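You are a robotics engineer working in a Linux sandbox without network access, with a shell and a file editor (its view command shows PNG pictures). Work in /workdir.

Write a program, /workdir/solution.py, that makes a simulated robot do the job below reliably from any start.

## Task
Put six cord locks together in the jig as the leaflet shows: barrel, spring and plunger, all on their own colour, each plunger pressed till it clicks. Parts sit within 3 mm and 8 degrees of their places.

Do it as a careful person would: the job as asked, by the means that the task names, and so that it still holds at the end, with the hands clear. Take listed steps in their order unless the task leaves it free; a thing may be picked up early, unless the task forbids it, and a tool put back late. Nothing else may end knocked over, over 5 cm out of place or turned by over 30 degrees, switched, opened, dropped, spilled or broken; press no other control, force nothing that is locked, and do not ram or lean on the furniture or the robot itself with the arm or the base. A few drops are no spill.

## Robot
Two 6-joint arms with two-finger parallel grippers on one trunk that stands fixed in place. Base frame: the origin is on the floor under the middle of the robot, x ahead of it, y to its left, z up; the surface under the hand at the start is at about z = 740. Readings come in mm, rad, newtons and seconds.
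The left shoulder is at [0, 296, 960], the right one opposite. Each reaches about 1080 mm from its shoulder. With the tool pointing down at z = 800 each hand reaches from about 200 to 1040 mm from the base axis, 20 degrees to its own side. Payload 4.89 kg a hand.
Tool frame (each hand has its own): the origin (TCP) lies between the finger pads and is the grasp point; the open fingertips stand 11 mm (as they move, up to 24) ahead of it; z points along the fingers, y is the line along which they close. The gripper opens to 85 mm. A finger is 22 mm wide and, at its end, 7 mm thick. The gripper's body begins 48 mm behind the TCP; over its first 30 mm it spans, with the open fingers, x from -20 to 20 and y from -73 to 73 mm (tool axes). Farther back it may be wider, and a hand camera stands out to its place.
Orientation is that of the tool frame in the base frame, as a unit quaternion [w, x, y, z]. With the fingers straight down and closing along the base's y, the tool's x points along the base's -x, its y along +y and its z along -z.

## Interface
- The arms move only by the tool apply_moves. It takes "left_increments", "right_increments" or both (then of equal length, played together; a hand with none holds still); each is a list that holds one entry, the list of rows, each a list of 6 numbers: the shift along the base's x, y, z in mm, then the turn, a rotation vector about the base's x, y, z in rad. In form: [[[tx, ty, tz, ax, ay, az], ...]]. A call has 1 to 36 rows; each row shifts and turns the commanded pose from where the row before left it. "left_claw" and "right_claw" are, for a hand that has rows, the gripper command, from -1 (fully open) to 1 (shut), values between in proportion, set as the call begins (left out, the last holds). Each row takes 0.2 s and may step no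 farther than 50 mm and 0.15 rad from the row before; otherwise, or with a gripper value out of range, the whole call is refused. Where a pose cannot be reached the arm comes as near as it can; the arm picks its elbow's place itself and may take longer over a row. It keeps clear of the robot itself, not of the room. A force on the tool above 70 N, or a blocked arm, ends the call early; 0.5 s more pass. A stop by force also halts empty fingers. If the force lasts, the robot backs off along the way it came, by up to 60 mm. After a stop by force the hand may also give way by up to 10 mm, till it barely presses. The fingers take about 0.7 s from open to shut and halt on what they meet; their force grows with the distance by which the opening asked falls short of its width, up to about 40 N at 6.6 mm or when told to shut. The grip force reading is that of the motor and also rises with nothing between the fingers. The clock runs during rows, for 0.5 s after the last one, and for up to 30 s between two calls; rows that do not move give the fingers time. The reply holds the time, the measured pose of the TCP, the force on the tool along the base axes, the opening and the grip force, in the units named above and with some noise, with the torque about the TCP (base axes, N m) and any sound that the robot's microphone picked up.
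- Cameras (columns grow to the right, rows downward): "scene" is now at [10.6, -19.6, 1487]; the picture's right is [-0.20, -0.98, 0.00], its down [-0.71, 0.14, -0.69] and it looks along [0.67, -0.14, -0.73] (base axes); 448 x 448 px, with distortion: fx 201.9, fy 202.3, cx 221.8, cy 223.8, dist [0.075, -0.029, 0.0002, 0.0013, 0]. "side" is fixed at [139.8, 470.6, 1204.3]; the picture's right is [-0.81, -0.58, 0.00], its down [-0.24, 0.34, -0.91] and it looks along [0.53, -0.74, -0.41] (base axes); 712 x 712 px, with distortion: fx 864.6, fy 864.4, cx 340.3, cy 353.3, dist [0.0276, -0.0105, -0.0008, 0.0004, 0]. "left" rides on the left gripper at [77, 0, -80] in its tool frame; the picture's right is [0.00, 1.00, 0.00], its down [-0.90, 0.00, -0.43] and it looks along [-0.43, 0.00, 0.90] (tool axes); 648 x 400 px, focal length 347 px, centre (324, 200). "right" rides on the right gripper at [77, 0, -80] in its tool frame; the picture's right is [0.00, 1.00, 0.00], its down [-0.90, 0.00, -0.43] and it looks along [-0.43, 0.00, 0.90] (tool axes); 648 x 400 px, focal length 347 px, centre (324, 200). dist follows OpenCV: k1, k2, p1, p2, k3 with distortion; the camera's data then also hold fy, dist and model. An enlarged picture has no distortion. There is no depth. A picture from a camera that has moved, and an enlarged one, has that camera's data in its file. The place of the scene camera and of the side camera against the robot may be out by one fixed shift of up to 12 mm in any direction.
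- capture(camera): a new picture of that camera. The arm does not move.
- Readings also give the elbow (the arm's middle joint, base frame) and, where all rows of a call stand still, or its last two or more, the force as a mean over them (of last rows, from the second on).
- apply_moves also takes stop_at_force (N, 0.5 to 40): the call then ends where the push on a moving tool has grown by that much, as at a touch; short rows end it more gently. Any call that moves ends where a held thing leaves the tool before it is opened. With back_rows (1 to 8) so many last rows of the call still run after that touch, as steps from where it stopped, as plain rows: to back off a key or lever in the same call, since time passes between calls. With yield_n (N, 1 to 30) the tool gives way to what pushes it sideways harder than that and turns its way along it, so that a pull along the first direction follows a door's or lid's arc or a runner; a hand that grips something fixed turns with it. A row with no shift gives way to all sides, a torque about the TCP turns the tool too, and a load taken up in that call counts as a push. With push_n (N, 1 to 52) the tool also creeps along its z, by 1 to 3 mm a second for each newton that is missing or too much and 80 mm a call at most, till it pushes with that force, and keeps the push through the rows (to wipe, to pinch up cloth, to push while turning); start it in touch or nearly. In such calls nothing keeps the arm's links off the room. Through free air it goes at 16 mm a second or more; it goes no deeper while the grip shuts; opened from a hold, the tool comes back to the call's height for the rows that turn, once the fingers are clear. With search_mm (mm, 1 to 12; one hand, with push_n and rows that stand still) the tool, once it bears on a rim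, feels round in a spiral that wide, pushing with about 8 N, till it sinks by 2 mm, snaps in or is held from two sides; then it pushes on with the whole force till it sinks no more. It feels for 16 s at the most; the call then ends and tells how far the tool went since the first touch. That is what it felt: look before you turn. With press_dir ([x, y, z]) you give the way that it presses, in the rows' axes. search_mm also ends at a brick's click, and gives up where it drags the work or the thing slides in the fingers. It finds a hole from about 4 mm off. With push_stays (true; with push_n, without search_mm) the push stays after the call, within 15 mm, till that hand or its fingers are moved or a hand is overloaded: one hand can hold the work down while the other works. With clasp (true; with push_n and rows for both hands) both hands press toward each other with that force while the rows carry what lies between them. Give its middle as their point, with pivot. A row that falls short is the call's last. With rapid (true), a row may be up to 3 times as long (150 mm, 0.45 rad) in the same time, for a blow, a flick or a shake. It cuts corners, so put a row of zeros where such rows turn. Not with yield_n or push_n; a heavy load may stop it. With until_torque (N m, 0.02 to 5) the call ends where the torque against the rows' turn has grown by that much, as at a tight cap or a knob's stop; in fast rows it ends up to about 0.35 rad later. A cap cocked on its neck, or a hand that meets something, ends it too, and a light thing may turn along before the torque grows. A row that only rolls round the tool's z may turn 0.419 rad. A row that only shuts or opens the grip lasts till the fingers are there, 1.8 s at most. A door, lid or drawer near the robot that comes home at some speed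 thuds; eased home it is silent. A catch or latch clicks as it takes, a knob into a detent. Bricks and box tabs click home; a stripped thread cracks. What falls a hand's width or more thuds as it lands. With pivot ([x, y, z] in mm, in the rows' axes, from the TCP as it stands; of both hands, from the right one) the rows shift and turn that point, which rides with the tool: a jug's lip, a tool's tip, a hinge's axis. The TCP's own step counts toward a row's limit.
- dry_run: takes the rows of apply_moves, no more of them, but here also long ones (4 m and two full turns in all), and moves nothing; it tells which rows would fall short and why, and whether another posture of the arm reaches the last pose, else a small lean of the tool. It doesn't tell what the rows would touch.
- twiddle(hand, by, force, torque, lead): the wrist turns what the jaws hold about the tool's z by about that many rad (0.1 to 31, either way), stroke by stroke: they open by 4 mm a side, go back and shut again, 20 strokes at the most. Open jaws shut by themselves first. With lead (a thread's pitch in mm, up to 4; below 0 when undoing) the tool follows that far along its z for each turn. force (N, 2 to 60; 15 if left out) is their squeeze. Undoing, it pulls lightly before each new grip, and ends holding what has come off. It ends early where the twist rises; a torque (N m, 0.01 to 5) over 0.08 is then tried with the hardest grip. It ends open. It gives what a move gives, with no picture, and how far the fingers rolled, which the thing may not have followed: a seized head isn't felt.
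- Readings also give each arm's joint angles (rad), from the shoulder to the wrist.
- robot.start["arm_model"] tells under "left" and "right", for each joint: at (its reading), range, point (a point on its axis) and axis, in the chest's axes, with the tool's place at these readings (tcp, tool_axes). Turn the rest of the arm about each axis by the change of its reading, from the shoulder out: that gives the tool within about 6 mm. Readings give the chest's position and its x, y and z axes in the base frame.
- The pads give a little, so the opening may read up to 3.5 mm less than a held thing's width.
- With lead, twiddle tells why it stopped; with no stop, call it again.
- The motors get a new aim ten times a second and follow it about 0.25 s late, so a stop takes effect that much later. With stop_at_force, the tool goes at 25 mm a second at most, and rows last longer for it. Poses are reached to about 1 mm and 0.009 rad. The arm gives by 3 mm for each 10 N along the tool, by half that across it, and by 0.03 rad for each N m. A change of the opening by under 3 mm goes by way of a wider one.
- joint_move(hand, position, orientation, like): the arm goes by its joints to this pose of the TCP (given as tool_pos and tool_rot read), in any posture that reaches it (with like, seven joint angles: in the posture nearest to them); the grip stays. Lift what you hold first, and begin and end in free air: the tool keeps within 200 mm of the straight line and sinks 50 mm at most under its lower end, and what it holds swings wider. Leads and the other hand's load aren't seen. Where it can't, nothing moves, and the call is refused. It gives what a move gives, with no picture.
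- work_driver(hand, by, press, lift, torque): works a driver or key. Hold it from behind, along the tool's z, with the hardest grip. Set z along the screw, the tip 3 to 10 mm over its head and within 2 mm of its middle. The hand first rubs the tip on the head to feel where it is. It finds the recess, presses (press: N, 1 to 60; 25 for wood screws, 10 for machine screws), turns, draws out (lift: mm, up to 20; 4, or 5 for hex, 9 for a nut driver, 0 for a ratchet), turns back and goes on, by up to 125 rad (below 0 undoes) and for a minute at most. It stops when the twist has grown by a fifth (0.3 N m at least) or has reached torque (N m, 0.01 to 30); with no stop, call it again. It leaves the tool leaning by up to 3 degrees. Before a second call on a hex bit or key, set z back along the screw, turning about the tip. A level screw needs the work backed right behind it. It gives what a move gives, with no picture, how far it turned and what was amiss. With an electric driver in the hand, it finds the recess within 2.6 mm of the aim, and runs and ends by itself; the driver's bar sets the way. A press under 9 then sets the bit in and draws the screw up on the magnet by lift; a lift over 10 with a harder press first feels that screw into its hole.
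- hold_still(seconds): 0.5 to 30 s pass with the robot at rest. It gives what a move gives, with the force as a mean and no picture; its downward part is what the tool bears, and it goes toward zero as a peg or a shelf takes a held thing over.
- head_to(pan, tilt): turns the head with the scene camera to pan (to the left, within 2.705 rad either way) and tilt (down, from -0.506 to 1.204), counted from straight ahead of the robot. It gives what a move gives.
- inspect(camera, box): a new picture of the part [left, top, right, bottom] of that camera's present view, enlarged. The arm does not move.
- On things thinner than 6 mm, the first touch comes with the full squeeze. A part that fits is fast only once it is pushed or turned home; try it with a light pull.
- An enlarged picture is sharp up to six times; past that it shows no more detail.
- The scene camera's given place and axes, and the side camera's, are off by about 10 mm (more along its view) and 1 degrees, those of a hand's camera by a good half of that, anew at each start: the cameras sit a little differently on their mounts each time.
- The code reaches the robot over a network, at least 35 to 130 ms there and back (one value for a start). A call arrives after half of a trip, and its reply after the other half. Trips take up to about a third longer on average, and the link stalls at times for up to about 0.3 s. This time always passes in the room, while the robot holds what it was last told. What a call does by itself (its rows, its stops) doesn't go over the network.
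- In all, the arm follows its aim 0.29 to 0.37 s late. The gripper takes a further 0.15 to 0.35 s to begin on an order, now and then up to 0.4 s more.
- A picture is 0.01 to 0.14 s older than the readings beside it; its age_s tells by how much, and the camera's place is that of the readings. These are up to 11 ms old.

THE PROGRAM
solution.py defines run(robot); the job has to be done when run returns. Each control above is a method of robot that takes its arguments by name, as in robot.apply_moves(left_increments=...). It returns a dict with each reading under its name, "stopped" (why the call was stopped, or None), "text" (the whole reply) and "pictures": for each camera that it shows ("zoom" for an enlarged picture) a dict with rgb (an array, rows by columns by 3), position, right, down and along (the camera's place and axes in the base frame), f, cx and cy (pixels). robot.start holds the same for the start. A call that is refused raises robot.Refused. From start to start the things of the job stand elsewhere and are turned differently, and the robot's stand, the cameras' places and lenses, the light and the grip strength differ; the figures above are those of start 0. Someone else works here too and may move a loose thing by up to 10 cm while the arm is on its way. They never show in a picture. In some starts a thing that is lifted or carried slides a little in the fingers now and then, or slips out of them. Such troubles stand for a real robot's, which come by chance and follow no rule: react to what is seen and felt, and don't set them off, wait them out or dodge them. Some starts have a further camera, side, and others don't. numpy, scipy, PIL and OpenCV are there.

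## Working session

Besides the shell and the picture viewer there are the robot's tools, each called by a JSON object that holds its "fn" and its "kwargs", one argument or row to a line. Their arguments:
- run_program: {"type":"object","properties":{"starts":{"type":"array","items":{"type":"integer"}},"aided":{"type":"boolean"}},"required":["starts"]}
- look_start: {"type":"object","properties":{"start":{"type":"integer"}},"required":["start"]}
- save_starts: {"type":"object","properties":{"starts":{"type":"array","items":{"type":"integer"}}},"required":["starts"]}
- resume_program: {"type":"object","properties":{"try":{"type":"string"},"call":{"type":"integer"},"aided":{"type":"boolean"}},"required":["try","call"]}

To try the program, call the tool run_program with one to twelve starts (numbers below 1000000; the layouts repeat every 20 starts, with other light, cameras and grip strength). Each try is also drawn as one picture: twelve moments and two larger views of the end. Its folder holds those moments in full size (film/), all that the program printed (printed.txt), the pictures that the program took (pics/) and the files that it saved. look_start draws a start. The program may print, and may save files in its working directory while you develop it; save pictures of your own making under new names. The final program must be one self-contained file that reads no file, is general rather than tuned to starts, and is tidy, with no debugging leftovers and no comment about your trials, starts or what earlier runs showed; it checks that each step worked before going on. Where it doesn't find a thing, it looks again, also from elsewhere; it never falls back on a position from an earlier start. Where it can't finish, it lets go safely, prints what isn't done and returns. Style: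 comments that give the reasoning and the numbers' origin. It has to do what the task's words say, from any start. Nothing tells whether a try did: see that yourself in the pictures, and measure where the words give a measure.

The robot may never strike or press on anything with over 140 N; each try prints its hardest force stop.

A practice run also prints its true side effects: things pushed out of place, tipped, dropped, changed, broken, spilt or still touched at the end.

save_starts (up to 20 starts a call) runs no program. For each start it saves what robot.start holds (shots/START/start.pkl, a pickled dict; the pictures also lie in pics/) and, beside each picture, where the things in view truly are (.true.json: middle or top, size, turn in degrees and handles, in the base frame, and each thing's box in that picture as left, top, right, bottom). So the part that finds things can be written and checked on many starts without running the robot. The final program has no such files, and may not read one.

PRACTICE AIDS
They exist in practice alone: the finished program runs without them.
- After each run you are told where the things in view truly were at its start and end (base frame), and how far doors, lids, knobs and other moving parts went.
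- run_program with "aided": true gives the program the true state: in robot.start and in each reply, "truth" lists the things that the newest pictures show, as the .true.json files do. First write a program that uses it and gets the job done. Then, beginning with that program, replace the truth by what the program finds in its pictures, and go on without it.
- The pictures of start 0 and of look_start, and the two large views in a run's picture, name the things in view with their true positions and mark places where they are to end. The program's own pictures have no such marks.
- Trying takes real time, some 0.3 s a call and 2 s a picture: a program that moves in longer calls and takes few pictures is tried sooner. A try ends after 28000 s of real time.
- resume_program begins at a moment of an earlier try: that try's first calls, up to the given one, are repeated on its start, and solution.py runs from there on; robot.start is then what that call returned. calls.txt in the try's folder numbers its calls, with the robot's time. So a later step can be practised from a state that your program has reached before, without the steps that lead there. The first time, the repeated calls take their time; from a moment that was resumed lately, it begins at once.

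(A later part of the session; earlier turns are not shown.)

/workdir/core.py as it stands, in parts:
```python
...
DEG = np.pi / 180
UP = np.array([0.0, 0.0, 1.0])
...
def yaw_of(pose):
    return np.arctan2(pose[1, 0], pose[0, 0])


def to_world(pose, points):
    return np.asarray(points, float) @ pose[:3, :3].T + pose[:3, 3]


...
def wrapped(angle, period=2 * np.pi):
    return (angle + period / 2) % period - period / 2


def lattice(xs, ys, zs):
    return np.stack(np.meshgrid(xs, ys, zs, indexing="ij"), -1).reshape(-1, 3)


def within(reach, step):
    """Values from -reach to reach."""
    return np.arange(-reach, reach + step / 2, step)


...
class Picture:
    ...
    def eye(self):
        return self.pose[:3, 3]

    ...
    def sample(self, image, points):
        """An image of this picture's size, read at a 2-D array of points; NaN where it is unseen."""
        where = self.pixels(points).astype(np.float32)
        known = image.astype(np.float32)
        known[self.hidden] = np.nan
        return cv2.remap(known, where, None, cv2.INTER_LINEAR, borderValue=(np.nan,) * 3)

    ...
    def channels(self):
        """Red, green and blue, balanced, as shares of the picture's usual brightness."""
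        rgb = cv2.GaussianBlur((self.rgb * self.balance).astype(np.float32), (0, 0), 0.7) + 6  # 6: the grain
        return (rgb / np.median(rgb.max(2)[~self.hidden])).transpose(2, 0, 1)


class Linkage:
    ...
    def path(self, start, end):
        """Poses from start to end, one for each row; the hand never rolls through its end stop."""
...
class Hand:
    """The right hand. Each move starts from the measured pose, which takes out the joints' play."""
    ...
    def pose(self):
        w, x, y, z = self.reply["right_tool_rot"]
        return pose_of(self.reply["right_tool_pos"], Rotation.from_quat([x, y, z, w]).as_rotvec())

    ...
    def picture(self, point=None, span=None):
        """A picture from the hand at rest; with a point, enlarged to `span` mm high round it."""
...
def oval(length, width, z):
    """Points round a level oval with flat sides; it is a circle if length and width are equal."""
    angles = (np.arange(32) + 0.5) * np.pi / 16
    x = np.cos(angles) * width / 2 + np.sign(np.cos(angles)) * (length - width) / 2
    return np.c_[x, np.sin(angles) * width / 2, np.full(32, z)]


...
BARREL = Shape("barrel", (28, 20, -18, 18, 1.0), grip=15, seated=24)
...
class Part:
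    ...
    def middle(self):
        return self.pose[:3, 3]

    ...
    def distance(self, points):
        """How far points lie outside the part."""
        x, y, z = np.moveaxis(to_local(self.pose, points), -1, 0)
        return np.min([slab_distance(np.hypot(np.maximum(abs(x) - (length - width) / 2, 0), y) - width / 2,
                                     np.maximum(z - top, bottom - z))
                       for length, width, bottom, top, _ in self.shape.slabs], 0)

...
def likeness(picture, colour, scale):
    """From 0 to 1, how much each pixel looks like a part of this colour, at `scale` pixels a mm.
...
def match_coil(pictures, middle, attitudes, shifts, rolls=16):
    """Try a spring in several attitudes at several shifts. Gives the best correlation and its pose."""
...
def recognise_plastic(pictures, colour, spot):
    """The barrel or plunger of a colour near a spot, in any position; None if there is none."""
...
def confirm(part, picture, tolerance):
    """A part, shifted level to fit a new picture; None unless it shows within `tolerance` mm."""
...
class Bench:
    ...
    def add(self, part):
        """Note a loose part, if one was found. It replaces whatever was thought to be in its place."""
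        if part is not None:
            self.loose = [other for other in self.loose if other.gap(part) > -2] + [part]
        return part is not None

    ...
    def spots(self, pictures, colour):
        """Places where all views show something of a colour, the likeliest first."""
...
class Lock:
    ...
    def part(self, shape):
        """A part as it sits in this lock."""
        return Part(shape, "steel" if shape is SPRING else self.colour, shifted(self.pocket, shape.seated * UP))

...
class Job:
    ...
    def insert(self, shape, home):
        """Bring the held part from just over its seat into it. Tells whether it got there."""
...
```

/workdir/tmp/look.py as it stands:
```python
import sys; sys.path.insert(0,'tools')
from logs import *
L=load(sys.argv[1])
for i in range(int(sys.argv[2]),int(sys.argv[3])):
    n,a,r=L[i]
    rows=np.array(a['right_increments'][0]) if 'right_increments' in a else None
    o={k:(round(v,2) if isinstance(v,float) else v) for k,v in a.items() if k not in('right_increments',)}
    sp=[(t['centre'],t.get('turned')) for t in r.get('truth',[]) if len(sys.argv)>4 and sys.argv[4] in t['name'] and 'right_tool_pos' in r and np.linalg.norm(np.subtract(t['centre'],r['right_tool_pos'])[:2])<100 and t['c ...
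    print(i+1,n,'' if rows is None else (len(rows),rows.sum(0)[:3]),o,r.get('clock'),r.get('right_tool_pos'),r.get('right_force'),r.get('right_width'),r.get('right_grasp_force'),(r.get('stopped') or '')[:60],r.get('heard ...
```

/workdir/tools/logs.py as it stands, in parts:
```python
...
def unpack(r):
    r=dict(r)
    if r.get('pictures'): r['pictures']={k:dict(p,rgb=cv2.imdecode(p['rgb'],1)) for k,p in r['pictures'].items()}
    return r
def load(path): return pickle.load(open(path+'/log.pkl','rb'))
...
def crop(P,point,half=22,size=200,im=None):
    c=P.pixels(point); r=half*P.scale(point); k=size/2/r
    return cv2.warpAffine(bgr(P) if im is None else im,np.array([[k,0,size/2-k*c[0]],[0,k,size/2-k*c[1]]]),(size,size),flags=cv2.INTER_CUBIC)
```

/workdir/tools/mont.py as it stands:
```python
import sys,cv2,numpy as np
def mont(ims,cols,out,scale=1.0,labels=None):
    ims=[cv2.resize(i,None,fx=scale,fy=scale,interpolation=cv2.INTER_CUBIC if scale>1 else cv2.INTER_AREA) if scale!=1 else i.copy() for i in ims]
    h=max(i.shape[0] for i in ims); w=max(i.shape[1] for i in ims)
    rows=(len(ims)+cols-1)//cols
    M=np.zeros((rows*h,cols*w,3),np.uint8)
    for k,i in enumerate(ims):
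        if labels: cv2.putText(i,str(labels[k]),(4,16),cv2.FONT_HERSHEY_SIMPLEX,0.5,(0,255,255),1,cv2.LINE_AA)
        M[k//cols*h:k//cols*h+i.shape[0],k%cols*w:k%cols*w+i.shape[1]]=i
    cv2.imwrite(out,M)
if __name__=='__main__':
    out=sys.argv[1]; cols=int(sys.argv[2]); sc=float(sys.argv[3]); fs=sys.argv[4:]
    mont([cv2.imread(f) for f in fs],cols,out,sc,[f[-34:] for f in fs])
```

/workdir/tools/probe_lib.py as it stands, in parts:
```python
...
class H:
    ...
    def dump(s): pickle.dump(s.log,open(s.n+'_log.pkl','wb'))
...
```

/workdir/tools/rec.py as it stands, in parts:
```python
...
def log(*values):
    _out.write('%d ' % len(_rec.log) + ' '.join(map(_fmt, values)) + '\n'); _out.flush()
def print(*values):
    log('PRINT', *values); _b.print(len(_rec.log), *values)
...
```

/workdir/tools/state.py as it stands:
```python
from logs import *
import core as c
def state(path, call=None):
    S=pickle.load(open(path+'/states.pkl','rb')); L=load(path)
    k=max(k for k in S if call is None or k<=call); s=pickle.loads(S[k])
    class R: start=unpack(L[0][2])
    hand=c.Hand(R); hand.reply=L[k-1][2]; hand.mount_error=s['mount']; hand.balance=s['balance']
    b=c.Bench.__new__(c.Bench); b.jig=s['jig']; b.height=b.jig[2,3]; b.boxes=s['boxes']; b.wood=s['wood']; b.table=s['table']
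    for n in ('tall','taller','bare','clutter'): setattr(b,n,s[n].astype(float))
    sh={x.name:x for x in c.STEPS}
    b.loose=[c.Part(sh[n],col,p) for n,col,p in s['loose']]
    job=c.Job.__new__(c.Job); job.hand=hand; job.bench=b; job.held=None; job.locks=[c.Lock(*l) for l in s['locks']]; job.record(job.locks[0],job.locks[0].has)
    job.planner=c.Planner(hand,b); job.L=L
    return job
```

```bash
cd /workdir; python3 tmp/look.py runs/013_start8 196 205 barrel | cut -c1-260; echo; python3 tmp/look.py runs/013_start11 531 540 plunger| cut -c1-260; echo;  python3 tmp/look.py runs/013_start10 596 604 plunger| cut -c1-260; echo; python3 tmp/look.py runs/013_start3 491 503 spring | cut -c1-260
```

```text
197 inspect  {'camera': 'right', 'box': [234, 86, 419, 201]} None None None None None   []
198 apply_moves (1, array([0., 0., 0.])) {'right_claw': 0.19} 386.3 [671.3, -182.1, 848.0] [0.1, 0.8, -0.7] 34.4 0.0   [([671.0, -232.0, 764.0], None), ([752.0, -230.0, 750.0], None), ([737.0, -173.0, 750.0], None), ([619.0, -232.0, 764.0], None)]
199 apply_moves (15, array([-177.52,   92.99,    3.49])) {} 390.1 [494.6, -89.3, 852.2] [0.7, -0.4, 0.3] 34.4 0.0   []
200 inspect  {'camera': 'right', 'box': [208, 117, 443, 262]} None None None None None   []
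201 apply_moves (10, array([ -0.88,   0.05, -47.66])) {'stop_at_force': 4} 393.0 [492.9, -88.8, 803.9] [0.2, -0.5, -0.1] 34.0 0.0   []
202 apply_moves (10, array([  0.82,  -0.45, -18.37])) {'stop_at_force': 4} 395.7 [494.0, -89.1, 785.5] [0.4, 0.2, -0.2] 34.0 0.0   []
203 apply_moves (1, array([0., 0., 0.])) {'right_claw': 1.0} 397.2 [494.0, -89.1, 785.4] [-0.2, 0.4, 0.2] 0.1 17.8   []
204 apply_moves (1, array([0., 0., 0.])) {'right_claw': 0.83} 398.5 [494.0, -89.1, 785.4] [0.0, 0.1, -0.5] 8.0 0.1   []
205 apply_moves (2, array([ 0.  ,  0.  , 67.22])) {} 399.6 [494.4, -88.6, 854.6] [1.0, -0.4, 0.3] 8.0 0.1   []

532 apply_moves (13, array([ 116.02, -176.65,    5.29])) {} 960.3 [585.1, -509.6, 852.7] [-0.3, -0.7, 0.6] 31.5 0.1   [([592.0, -513.0, 754.0], None)]
533 inspect  {'camera': 'right', 'box': [212, 101, 436, 239]} None None None None None   []
534 apply_moves (11, array([  1.98,   1.11, -53.4 ])) {'stop_at_force': 4} 963.3 [586.8, -507.8, 799.8] [-0.1, -0.4, 0.0] 31.5 0.1   [([592.0, -513.0, 754.0], None)]
535 apply_moves (9, array([  0.28,  -0.69, -16.67])) {'stop_at_force': 4} 965.8 [586.5, -508.8, 782.8] [1.0, 0.3, 0.3] 31.5 0.2   [([592.0, -513.0, 754.0], None)]
536 apply_moves (1, array([0., 0., 0.])) {'right_claw': 1.0} 967.3 [586.7, -508.9, 782.7] [0.0, -0.8, 0.4] 17.0 29.8   [([592.0, -513.0, 754.0], None)]
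537 apply_moves (3, array([ 0. ,  0. , 72.3])) {} 968.5 [588.8, -508.3, 855.5] [0.4, 0.5, -0.9] 17.0 29.7   [([594.0, -513.0, 825.0], None)]
538 apply_moves (8, array([-48.58, 182.66,  -0.52])) {} 970.8 [540.2, -327.6, 854.1] [-0.2, -0.4, -0.7] 0.0 24.3   [([542.0, -327.0, 754.0], None), ([471.0, -282.0, 783.0], None)]
539 apply_moves (1, array([0., 0., 0.])) {'right_claw': 0.83} 972.3 [540.2, -327.7, 854.0] [-1.3, -0.1, -0.2] 8.0 0.0   [([542.0, -327.0, 754.0], None), ([471.0, -282.0, 783.0], None)]
540 apply_moves (7, array([-32.61,  64.24,  -5.52])) {} 974.4 [505.8, -263.4, 849.7] [0.3, -0.3, -0.5] 8.0 0.1   [([542.0, -327.0, 754.0], None), ([471.0, -282.0, 783.0], None)]

597 apply_moves (2, array([ 0.  ,  0.  , 38.31])) {} 1079.7 [718.9, -177.0, 850.7] [0.5, -0.3, 0.4] 24.7 0.0   [([719.0, -178.0, 783.0], None), ([719.0, -230.0, 783.0], None)]
598 apply_moves (5, array([ 0.27, 48.73, -2.78])) {} 1081.4 [717.3, -129.5, 848.9] [0.3, 0.2, 0.5] 24.7 0.0   [([719.0, -178.0, 783.0], None)]
599 inspect  {'camera': 'right', 'box': [239, 98, 407, 201]} None None None None None   []
600 apply_moves (1, array([0., 0., 0.])) {'right_claw': 0.26} 1082.8 [717.5, -128.8, 848.6] [0.2, 0.1, 0.5] 31.5 0.1   [([719.0, -178.0, 783.0], None)]
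601 apply_moves (12, array([ 117.47, -143.32,    3.09])) {} 1085.9 [836.4, -273.2, 851.9] [-0.1, -0.1, -0.3] 31.5 0.0   [([771.0, -282.0, 783.0], None), ([826.0, -193.0, 754.0], None)]
602 inspect  {'camera': 'right', 'box': [220, 121, 434, 252]} None None None None None   []
603 apply_moves (1, array([0., 0., 0.])) {'right_claw': 0.08} 1087.4 [836.4, -273.1, 852.0] [-0.2, -0.3, -0.3] 39.5 0.0   [([771.0, -282.0, 783.0], None), ([826.0, -193.0, 754.0], None)]
604 apply_moves (6, array([-107.12,   70.34,   -4.08])) {} 1089.2 [729.9, -202.3, 846.0] [0.5, 1.0, 0.4] 39.5 0.0   [([719.0, -178.0, 783.0], None), ([719.0, -230.0, 783.0], None), ([771.0, -282.0, 783.0], None), ([826.0, -193.0, 754.0], None)]

492 apply_moves (23, array([-19.32,  77.69,  -4.36])) {} 862.3 [759.2, -45.6, 852.0] [-0.1, 0.4, -0.2] 24.0 0.0   [([763.0, -27.0, 745.0], None)]
493 inspect  {'camera': 'right', 'box': [226, 230, 419, 348]} None None None None None   []
494 apply_moves (15, array([ -0.62,   3.99, -72.5 ])) {'stop_at_force': 4} 866.4 [762.1, -41.1, 781.6] [0.9, -0.3, 0.5] 24.0 0.0   [([763.0, -27.0, 745.0], None)]
495 apply_moves (1, array([-2.46, -0.36, -1.47])) {} 867.3 [759.6, -41.7, 780.8] [-0.7, 0.8, 0.9] 24.0 0.1   [([763.0, -27.0, 745.0], None)]
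496 apply_moves (1, array([-0.71,  0.06, -0.91])) {} 868.2 [758.5, -41.6, 778.9] [-0.8, -0.5, -0.1] 24.0 0.0   [([763.0, -27.0, 745.0], None)]
497 apply_moves (7, array([  0.08,  -0.01, -12.23])) {'stop_at_force': 4} 870.3 [757.1, -40.1, 766.4] [-1.1, 0.6, 0.8] 24.0 0.1   [([763.0, -27.0, 745.0], None)]
498 apply_moves (1, array([ 1.04, -1.06,  0.19])) {} 871.2 [758.0, -41.5, 767.8] [0.5, 1.4, -1.0] 24.0 0.2   [([763.0, -27.0, 745.0], None)]
499 apply_moves (1, array([0., 0., 0.])) {'right_claw': 1.0} 872.6 [757.9, -41.4, 767.8] [-0.1, -0.1, -0.4] 9.5 39.1   [([763.0, -26.0, 745.0], None)]
500 apply_moves (3, array([ 0.  ,  0.  , 85.53])) {} 873.9 [758.9, -40.8, 852.9] [0.4, -0.7, -0.4] 9.5 38.8   [([764.0, -26.0, 830.0], None)]
501 apply_moves (10, array([ -10.61, -154.04,    0.37])) {} 876.6 [748.6, -196.5, 852.5] [0.4, 1.5, -0.3] 9.5 38.9   [([745.0, -181.0, 830.0], None)]
502 apply_moves (16, array([ -0.31,   1.66, -77.73])) {'stop_at_force': 4} 880.6 [747.4, -194.1, 773.3] [-0.4, -0.3, 1.2] 9.5 38.7   [([744.0, -178.0, 751.0], None)]
503 apply_moves (13, array([  0.89,  -0.74, -12.53])) {'stop_at_force': 2.5} 883.2 [748.5, -194.7, 767.2] [0.4, -0.4, -0.4] 9.5 39.0 stopped in row 10 (right hand): the force on the tool change  [([745.0, -179.0, 745.0], None)]
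```

```bash
cd /workdir; cat > tools/checks.py <<'E'
from logs import *
import re
def picture_at(L,i,mount,balance):
    """Picture of call i (1-based as in dev.txt)"""
    class R:
        start=unpack(L[0][2])
        def inspect(s,**k): return unpack(L[i-1][2])
        capture=inspect
    h=core.Hand(R()); h.mount_error=mount; h.balance=balance
    j=i-2
    while 'right_tool_pos' not in L[j][2]: j-=1
    h.reply=L[j][2]
    return h.picture(None if L[i-1][0]=='capture' else h.pose[:3,3],50)
def checks(path):
    L=load(path); S={k:pickle.loads(v) for k,v in pickle.load(open(path+'/states.pkl','rb')).items()}
    for line in open(path+'/dev.txt'):
        m=re.match(r'(\d+)   confirm (\w+) barrel \[(\S+) (\S+) 76[34]\.\d\] t0 y(89|9[01])',line)
        if m:
            i=int(m[1]); ks=[k for k in S if k>=i]; s=S[min(ks)] if ks else S[max(S)]
            lock=min((core.Lock(*l) for l in s['locks']),key=lambda l:np.hypot(l.pocket[0,3]-float(m[3]),l.pocket[1,3]-float(m[4])))
            if not ks and path[-2:]!='13' : lock.has=-1
            yield i,lock,picture_at(L,i,s['mount'],s['balance'])
E
cat > tmp/c1.py <<'E'
import sys; sys.path.insert(0,'tools')
from checks import *
from core import *
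ims=[]
for run in ('runs/013_start10','runs/013_start2'):
    seen=set()
    for i,lock,P in checks(run):
        if (lock.colour,lock.has) in seen or lock.has<0: continue
        seen.add((lock.colour,lock.has))
        im=crop(P,lock.part(BARREL).middle+18*UP,18,160); cv2.putText(im,'%d %d'%(i,lock.has),(2,12),0,0.4,(0,255,0)); ims.append(im)
while len(ims)%9: ims.append(ims[0]*0)
cv2.imwrite('tmp/a.png',np.vstack([np.hstack(ims[k:k+9]) for k in range(0,len(ims),9)]))
E
python3 tmp/c1.py
```

```text
(no output)
```

View /workdir/tmp/a.png

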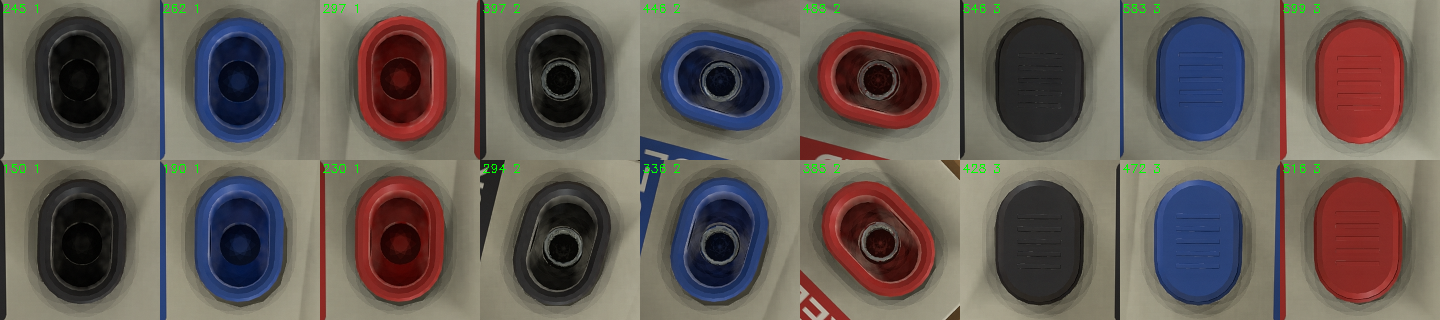

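```bash
cd /workdir; cat > tmp/c2.py <<'E'
import sys; sys.path.insert(0,'tools')
from checks import *
from core import *
import collections
R=collections.defaultdict(list); keep=[]
def feats(barrel,P):
    b=confirm(barrel,P,2) or barrel
    ring=lambda l,w,z: to_world(b.pose,oval(l,w,z))[None]
    rgb=P.rgb*P.balance
    bright=rgb.max(2); pale=rgb.min(2)
    rim=np.nanmedian(P.sample(bright,ring(25,17,18)))
    g=lattice(within(8,.4),within(5,.4),18); g=g[np.hypot(np.maximum(abs(g[:,0])-4,0),g[:,1])<5.3]
    pts=to_world(b.pose,g)[None]
    bore=P.sample(bright,pts)[0]
    plate=np.nanmedian(P.sample(pale,ring(42,34,-8)))
    st=P.sample(pale,pts)[0]/plate
    sc,pose=match_coil([P],b.middle-6*UP,[np.eye(4)],lattice(within(4,.1),within(4,.1),0))
    return np.median(bore)/rim, np.percentile(st,95), np.percentile(st,95)-np.median(st), sc, np.linalg.norm(pose[:2,3]-b.middle[:2]), plate
for run in sorted(glob.glob('runs/013*')):
    for i,lock,P in checks(run):
        if lock.has<1: continue
        f=feats(lock.part(BARREL),P); R[lock.has,lock.colour].append(f); keep.append((run,i,lock.has,lock.colour,f))
for k in sorted(R): a=np.array(R[k]); print(k,len(a),a.min(0),a.max(0))
pickle.dump(keep,open('tmp/c2.pkl','wb'))
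E
python3 tmp/c2.py
```

```text
(1, 'black') 14 [  0.13   0.12   0.08   0.24   1.4  115.17] [  0.26   0.23   0.15   0.34   1.92 161.11]
(1, 'blue') 12 [  0.32   0.11   0.07   0.29   1.4  109.15] [  0.51   0.24   0.14   0.36   3.9  167.25]
(1, 'red') 19 [  0.36   0.12   0.08   0.27   0.76 103.69] [  0.53   0.23   0.17   0.39   1.7  151.19]
(2, 'black') 22 [ 0.25  0.55  0.45  0.63  0.1  94.48] [  0.42   0.78   0.67   0.78   0.85 154.27]
(2, 'blue') 25 [ 0.29  0.6   0.49  0.58  0.1  91.44] [  0.42   0.8    0.64   0.73   0.67 166.23]
(2, 'red') 15 [ 0.33  0.53  0.45  0.59  0.1  95.49] [  0.45   0.74   0.64   0.71   0.63 153.6 ]
(3, 'black') 10 [ 0.99  0.31  0.02  0.09  2.37 94.25] [  1.15   0.45   0.1    0.19   4.14 146.08]
(3, 'blue') 7 [ 1.    0.32  0.02  0.15  2.78 95.97] [  1.09   0.42   0.07   0.26   5.02 153.77]
(3, 'red') 6 [  0.97   0.34   0.02   0.12   2.77 105.84] [  1.08   0.45   0.12   0.17   5.59 148.6 ]
```

```bash
cd /workdir; grep -h "examine" runs/013*/dev.txt | awk '{print $3, ($8=="None"?"None":$9), $NF}' | sort -k1,2 -k3n | awk '{k=$1" "$2; a[k]=a[k]" "$3} END{for(k in a) print k":"a[k]}' | sort | cut -c1-200; grep -h "  confirm" runs/013*/dev.txt | grep -v "76[34]\.[0-9]\] t0\|758.4\] t0 y\(90\|89\)" | awk '{print $3,$4,$NF}' | sort -k1,2 -k3n | awk '{k=$1" "$2; a[k]=a[k]" "$3} END{for(k in a) print k":"a[k]}' | sort | cut -c1-100
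cat > tmp/c3.py <<'E'
import sys; sys.path.insert(0,'tools')
from checks import *
from core import *
run='runs/013_start3'; L=load(run); s=pickle.loads(list(pickle.load(open(run+'/states.pkl','rb')).values())[0])
ims=[];lk=[]
for i in (620,622,624,626,640):
    P=picture_at(L,i,s['mount'],s['balance']); ims.append(cv2.resize(bgr(P)[:,124:524],(280,280))); lk.append(cv2.cvtColor(cv2.resize((255*likeness(P,'black',4))[:,124:524].astype(np.uint8),(280,280)),8))
cv2.imwrite('tmp/a.png',np.vstack([np.hstack(ims),np.hstack(lk)]))
E
python3 tmp/c3.py
```

```text
black None: 0.18 0.19 0.21 0.24 0.27 0.28 0.29 0.29 0.30 0.30 0.34 0.34 0.35 0.36 0.37 0.45
black barrel: 0.62 0.69 0.69 0.70 0.70 0.71 0.73 0.75 0.79 0.81 0.81 0.82 0.83
black plunger: 0.53 0.60 0.72 0.73 0.74 0.78 0.78 0.80 0.80 0.80 0.80 0.81 0.81 0.84 0.86 0.86 0.87 0.87 0.89 0.90
blue barrel: 0.76 0.84 0.87 0.87 0.88 0.88 0.89 0.90 0.91 0.92 0.92 0.92 0.99
blue plunger: 0.80 0.81 0.82 0.88 0.90 0.91 0.91 0.91 0.92 0.92 0.92 0.93 0.94 0.95 0.96 0.97 0.98 0.98 0.98 0.99 0.99
red None: 0.36 0.37 0.37 0.37 0.39 0.39 0.39 0.41 0.43
red barrel: 0.88 0.95 0.96 0.97 0.99 0.99 0.99 0.99 0.99 0.99 0.99 1.00 1.00 1.00 1.00
red plunger: 0.84 0.89 0.94 0.98 0.99 0.99 0.99 0.99 0.99 0.99 1.00 1.00 1.00 1.00 1.00 1.00 1.00 1.00
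steel None: 0.18 0.19 0.20 0.20 0.21 0.21 0.22 0.23 0.23 0.24 0.24 0.24 0.24 0.24 0.25 0.25 0.26 0.27 0.28 0.29 0.30 0.30 0.35
steel spring: 0.40 0.44 0.58 0.59 0.59 0.59 0.60 0.61 0.62 0.62 0.62 0.64 0.64 0.65 0.65 0.66 0.66 0.66 0.67 0.67 0.68 0.68 0.68 0.68 0.69 0.70 0.70 0.70 0.71 0.71 0.71 0.71 0.71 0.71 0.72 0.72 0.72 0
black barrel: 0.46 0.62 0.62 0.65 0.67 0.69 0.72 0.72 0.74 0.75 0.76 0.81 0.82
black plunger: 0.50 0.59 0.65 0.71 0.74 0.77 0.78 0.79 0.80 0.81 0.82 0.89 0.92
blue barrel: 0.68 0.72 0.79 0.82 0.83 0.85 0.86 0.86 0.86 0.86 0.88 0.89 1.00
blue plunger: 0.68 0.76 0.79 0.84 0.86 0.88 0.91 0.94 0.95 0.96 0.97 0.98 0.99 1.00 1.00
red barrel: 0.97 0.97 0.99 0.99 0.99 0.99 0.99 0.99 0.99 0.99 1.00 1.00 1.00 1.00
red plunger: 0.00 0.80 0.96 0.99 0.99 0.99 1.00 1.00 1.00 1.00
steel spring: 0.42 0.44 0.48 0.49 0.50 0.54 0.55 0.56 0.58 0.59 0.59 0.59 0.60 0.61 0.61 0.62 0.62 0
```

View /workdir/tmp/a.png

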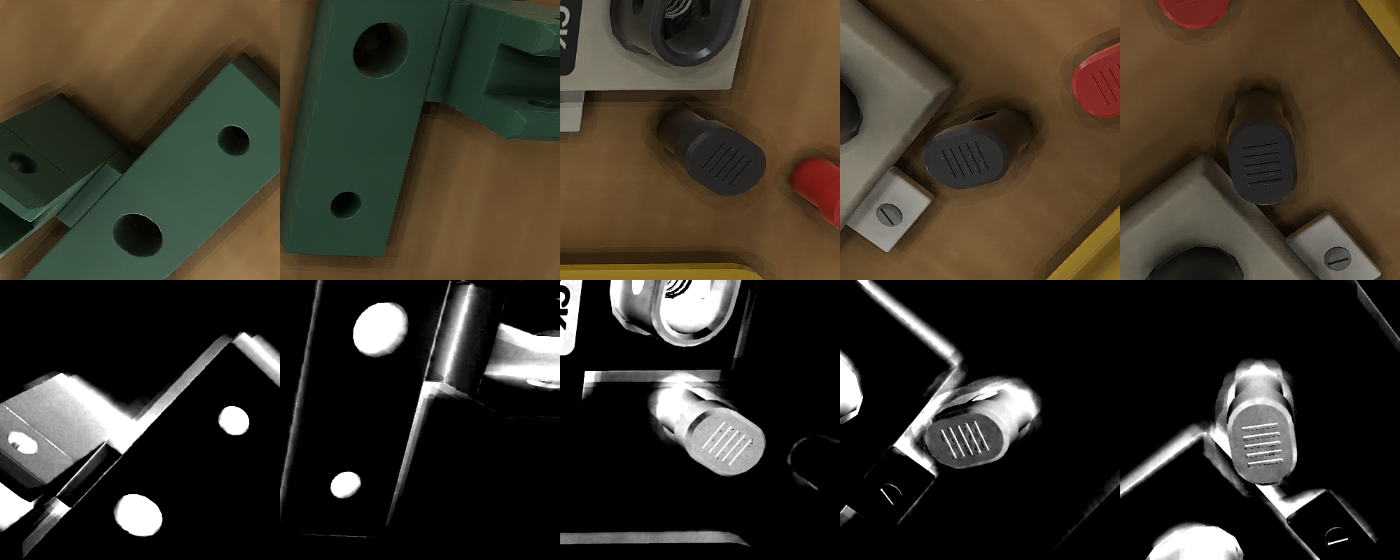

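```bash
cd /workdir; cat >> tools/checks.py <<'E'
def examined(path):
    """(call, colour, spot, pictures, truth near) for each examine of a run with dev.txt"""
    L=load(path); s=pickle.loads(list(pickle.load(open(path+'/states.pkl','rb')).values())[0])
    for line in open(path+'/dev.txt'):
        m=re.match(r'(\d+) examine (\w+) \[(\S+) (\S+) (\S+)\] -> (.*)',line)
        if m:
            i=int(m[1]); idx=[j for j in range(i,i-8,-1) if L[j-1][0]=='inspect'][:2][::-1]; spot=np.array([float(m[k]) for k in (3,4,5)])
            T=[t for j in range(i-4,min(i+2,len(L))) for t in L[j][2].get('truth',[]) if np.hypot(*(np.array(t['centre'])-spot)[:2])<15]
            yield dict(call=i,colour=m[2],spot=spot,pics=[picture_at(L,j,s['mount'],s['balance']) for j in idx],truth=T[0] if T else None,result=m[6],path=path)
E
cat > tmp/c4.py <<'E'
import sys; sys.path.insert(0,'tools')
from checks import *
import core
from core import *
E=[e for run in sorted(glob.glob('runs/013*')) for e in examined(run) if e['colour']=='black']
pickle.dump(E,open('tmp/black.pkl','wb')); print(len(E),E[0]['truth'])
E
python3 tmp/c4.py
cat > tmp/c5.py <<'E'
import sys; sys.path.insert(0,'tools')
from checks import *
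import core
from core import *
E=pickle.load(open('tmp/black.pkl','rb'))
k,lo,hi=map(float,sys.argv[1:4])
def lk(picture,colour,scale):
    c=picture.channels()
    return np.interp(-np.log(c.max(0))-k*np.log(c.max(0)/c.min(0)),(lo,hi),(0,1))
core.likeness=lk
S=[]; f=core.fit_outline
def g(*a,**kw): r=f(*a,**kw); S.append(r[0]); return r
core.fit_outline=g
T=[];F=[];err=[]
for e in E:
    S.clear(); p=core.recognise_plastic(e['pics'],'black',e['spot'])
    (F if e['result'].startswith('None') else T).append(max(S))
    if p and e['truth']:
        t=e['truth']; yaw=[v for kk,v in t.items() if 'turn' in kk or 'yaw' in kk][0]
        err.append((*(p.middle-t['centre']),wrapped(yaw_of(p.pose)/DEG-yaw,180),p.tilt/DEG))
print(sys.argv[1:],'true',np.sort(T)[:8],np.median(T),'false',np.sort(F)[-5:],'err',np.std(err,0),abs(np.array(err)).max(0))
E
(python3 tmp/c5.py 0 0.4 1.0; python3 tmp/c5.py 0.8 0.1 0.7) & (python3 tmp/c5.py 0.4 0.25 0.85;python3 tmp/c5.py 0.8 -0.2 0.8); wait
```

```text
49 {'name': 'lock barrel', 'centre': [858.0, 74.0, 758.0], 'size': [28.0, 20.0, 36.0], 'yaw': -77.0, 'tilt': 0, 'foot_top_z': [740.0, 776.0]}
['0.4', '0.25', '0.85'] true [0.58 0.63 0.64 0.65 0.66 0.66 0.69 0.69] 0.7986111111111112 false [0.37 0.38 0.38 0.38 0.41] err [0.27 0.32 0.36 2.13 0.06] [0.73 0.96 0.85 5.83 0.27]
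['0', '0.4', '1.0'] true [0.54 0.61 0.62 0.69 0.69 0.69 0.7  0.71] 0.7916666666666666 false [0.34 0.34 0.35 0.35 0.38] err [0.34 0.34 0.45 2.84 0.06] [1.09 1.13 1.54 7.71 0.29]
['0.8', '-0.2', '0.8'] true [0.67 0.71 0.72 0.72 0.73 0.74 0.76 0.77] 0.8430232558139535 false [0.34 0.35 0.35 0.38 0.44] err [0.24 0.3  0.35 1.42 0.07] [0.58 0.55 1.03 3.44 0.27]
['0.8', '0.1', '0.7'] true [0.58 0.62 0.62 0.63 0.64 0.68 0.69 0.71] 0.7906976744186046 false [0.38 0.39 0.41 0.44 0.45] err [0.26 0.31 0.38 2.14 0.07] [0.64 0.59 0.98 5.33 0.3 ]
```

```bash
cd /workdir; (python3 tmp/c5.py 0.8 -0.5 0.9; python3 tmp/c5.py 1.2 -0.5 0.8;  python3 tmp/c5.py 1.0 -0.3 0.7) & (python3 tmp/c5.py 0.6 -0.3 1.0;python3 tmp/c5.py 1.2 -0.8 0.8; python3 tmp/c5.py 1.6 -0.8 0.7); wait
```

```text
['0.6', '-0.3', '1.0'] true [0.65 0.67 0.67 0.7  0.71 0.73 0.73 0.74] 0.8192771084337349 false [0.31 0.32 0.34 0.34 0.36] err [0.25 0.29 0.35 1.18 0.06] [0.62 0.53 0.99 2.32 0.22]
['0.8', '-0.5', '0.9'] true [0.62 0.64 0.67 0.69 0.7  0.72 0.73 0.74] 0.8092485549132948 false [0.31 0.32 0.34 0.35 0.36] err [0.25 0.3  0.35 1.13 0.06] [0.62 0.55 1.03 2.31 0.23]
['1.2', '-0.5', '0.8'] true [0.62 0.63 0.67 0.68 0.7  0.72 0.73 0.74] 0.8023255813953488 false [0.37 0.37 0.38 0.4  0.41] err [0.25 0.3  0.35 1.4  0.06] [0.62 0.57 1.04 4.01 0.2 ]
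['1.2', '-0.8', '0.8'] true [0.58 0.67 0.69 0.7  0.7  0.7  0.71 0.71] 0.7847222222222222 false [0.31 0.32 0.33 0.36 0.38] err [0.25 0.31 0.35 1.15 0.05] [0.64 0.56 1.05 2.71 0.18]
['1.6', '-0.8', '0.7'] true [0.56 0.61 0.65 0.66 0.67 0.7  0.71 0.71] 0.7928994082840237 false [0.36 0.38 0.38 0.38 0.41] err [0.25 0.31 0.36 1.37 0.06] [0.66 0.58 1.07 4.26 0.23]
['1.0', '-0.3', '0.7'] true [0.66 0.68 0.69 0.7  0.72 0.76 0.76 0.77] 0.834319526627219 false [0.37 0.39 0.4  0.41 0.42] err [0.25 0.3  0.35 1.53 0.06] [0.59 0.55 1.05 3.94 0.23]
```

```bash
cd /workdir; cat tools/ed.py; cat > tmp/c6.py <<'E'
import sys; sys.path.insert(0,'tools')
from checks import *
from state import state
import core
from core import *
old=core.likeness
def lk(picture,colour,scale):
    c=picture.channels()
    return np.interp(-np.log(c.max(0))-0.7*np.log(c.max(0)/c.min(0)),(-0.3,1.0),(0,1))
for run in sorted(glob.glob('runs/013*')):
    k=min(pickle.load(open(run+'/states.pkl','rb'))); job=state(run,k); L=job.L
    idx=[i+1 for i in range(k) if L[i][0]=='capture'][3:15]
    pics=[picture_at(L,i,job.hand.mount_error,job.hand.balance) for i in idx]
    true=[p for p in job.bench.loose if p.colour=='black']
    for f in (old,lk):
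        core.likeness=f
        sp=job.bench.spots(pics,'black')
        print(run,len(pics),len(sp),[int(np.argmin([p.distance(s) for s in sp])) for p in true],[round(min(p.distance(s) for s in sp)) for p in true])
E
python3 tmp/c6.py
```

```text
def sub(f,a,b):
    s=open(f).read(); assert a in s,(f,a); open(f,'w').write(s.replace(a,b))
def cut(f,a,b,new):
    s=open(f).read(); i=s.index(a); j=s.index(b,i) if b else len(s); open(f,'w').write(s[:i]+new+s[j:])
runs/013_start10 12 20 [0, 2, 3, 5] [-10, -8, -5, -5]
runs/013_start10 12 29 [1, 2, 3, 4] [-10, -10, -6, -6]
runs/013_start11 12 19 [1, 2, 3, 5] [-9, -4, -6, -6]
runs/013_start11 12 22 [1, 5, 3, 2] [-9, -6, -6, -6]
runs/013_start13 12 34 [1, 2, 4, 6] [-10, -7, -6, -6]
runs/013_start13 12 27 [1, 2, 3, 4] [-9, -8, -6, -6]
runs/013_start2 12 24 [1, 2, 3, 4] [-10, -8, -5, -4]
runs/013_start2 12 25 [2, 1, 3, 4] [-8, -8, -6, -6]
runs/013_start3 12 24 [1, 2, 3, 4] [-10, -6, -8, -3]
runs/013_start3 12 29 [1, 3, 2, 4] [-10, -6, -8, -3]
runs/013_start8 12 21 [1, 2, 5, 6] [-8, -8, -5, -5]
runs/013_start8 12 26 [1, 2, 3, 5] [-8, -9, -6, -6]
```

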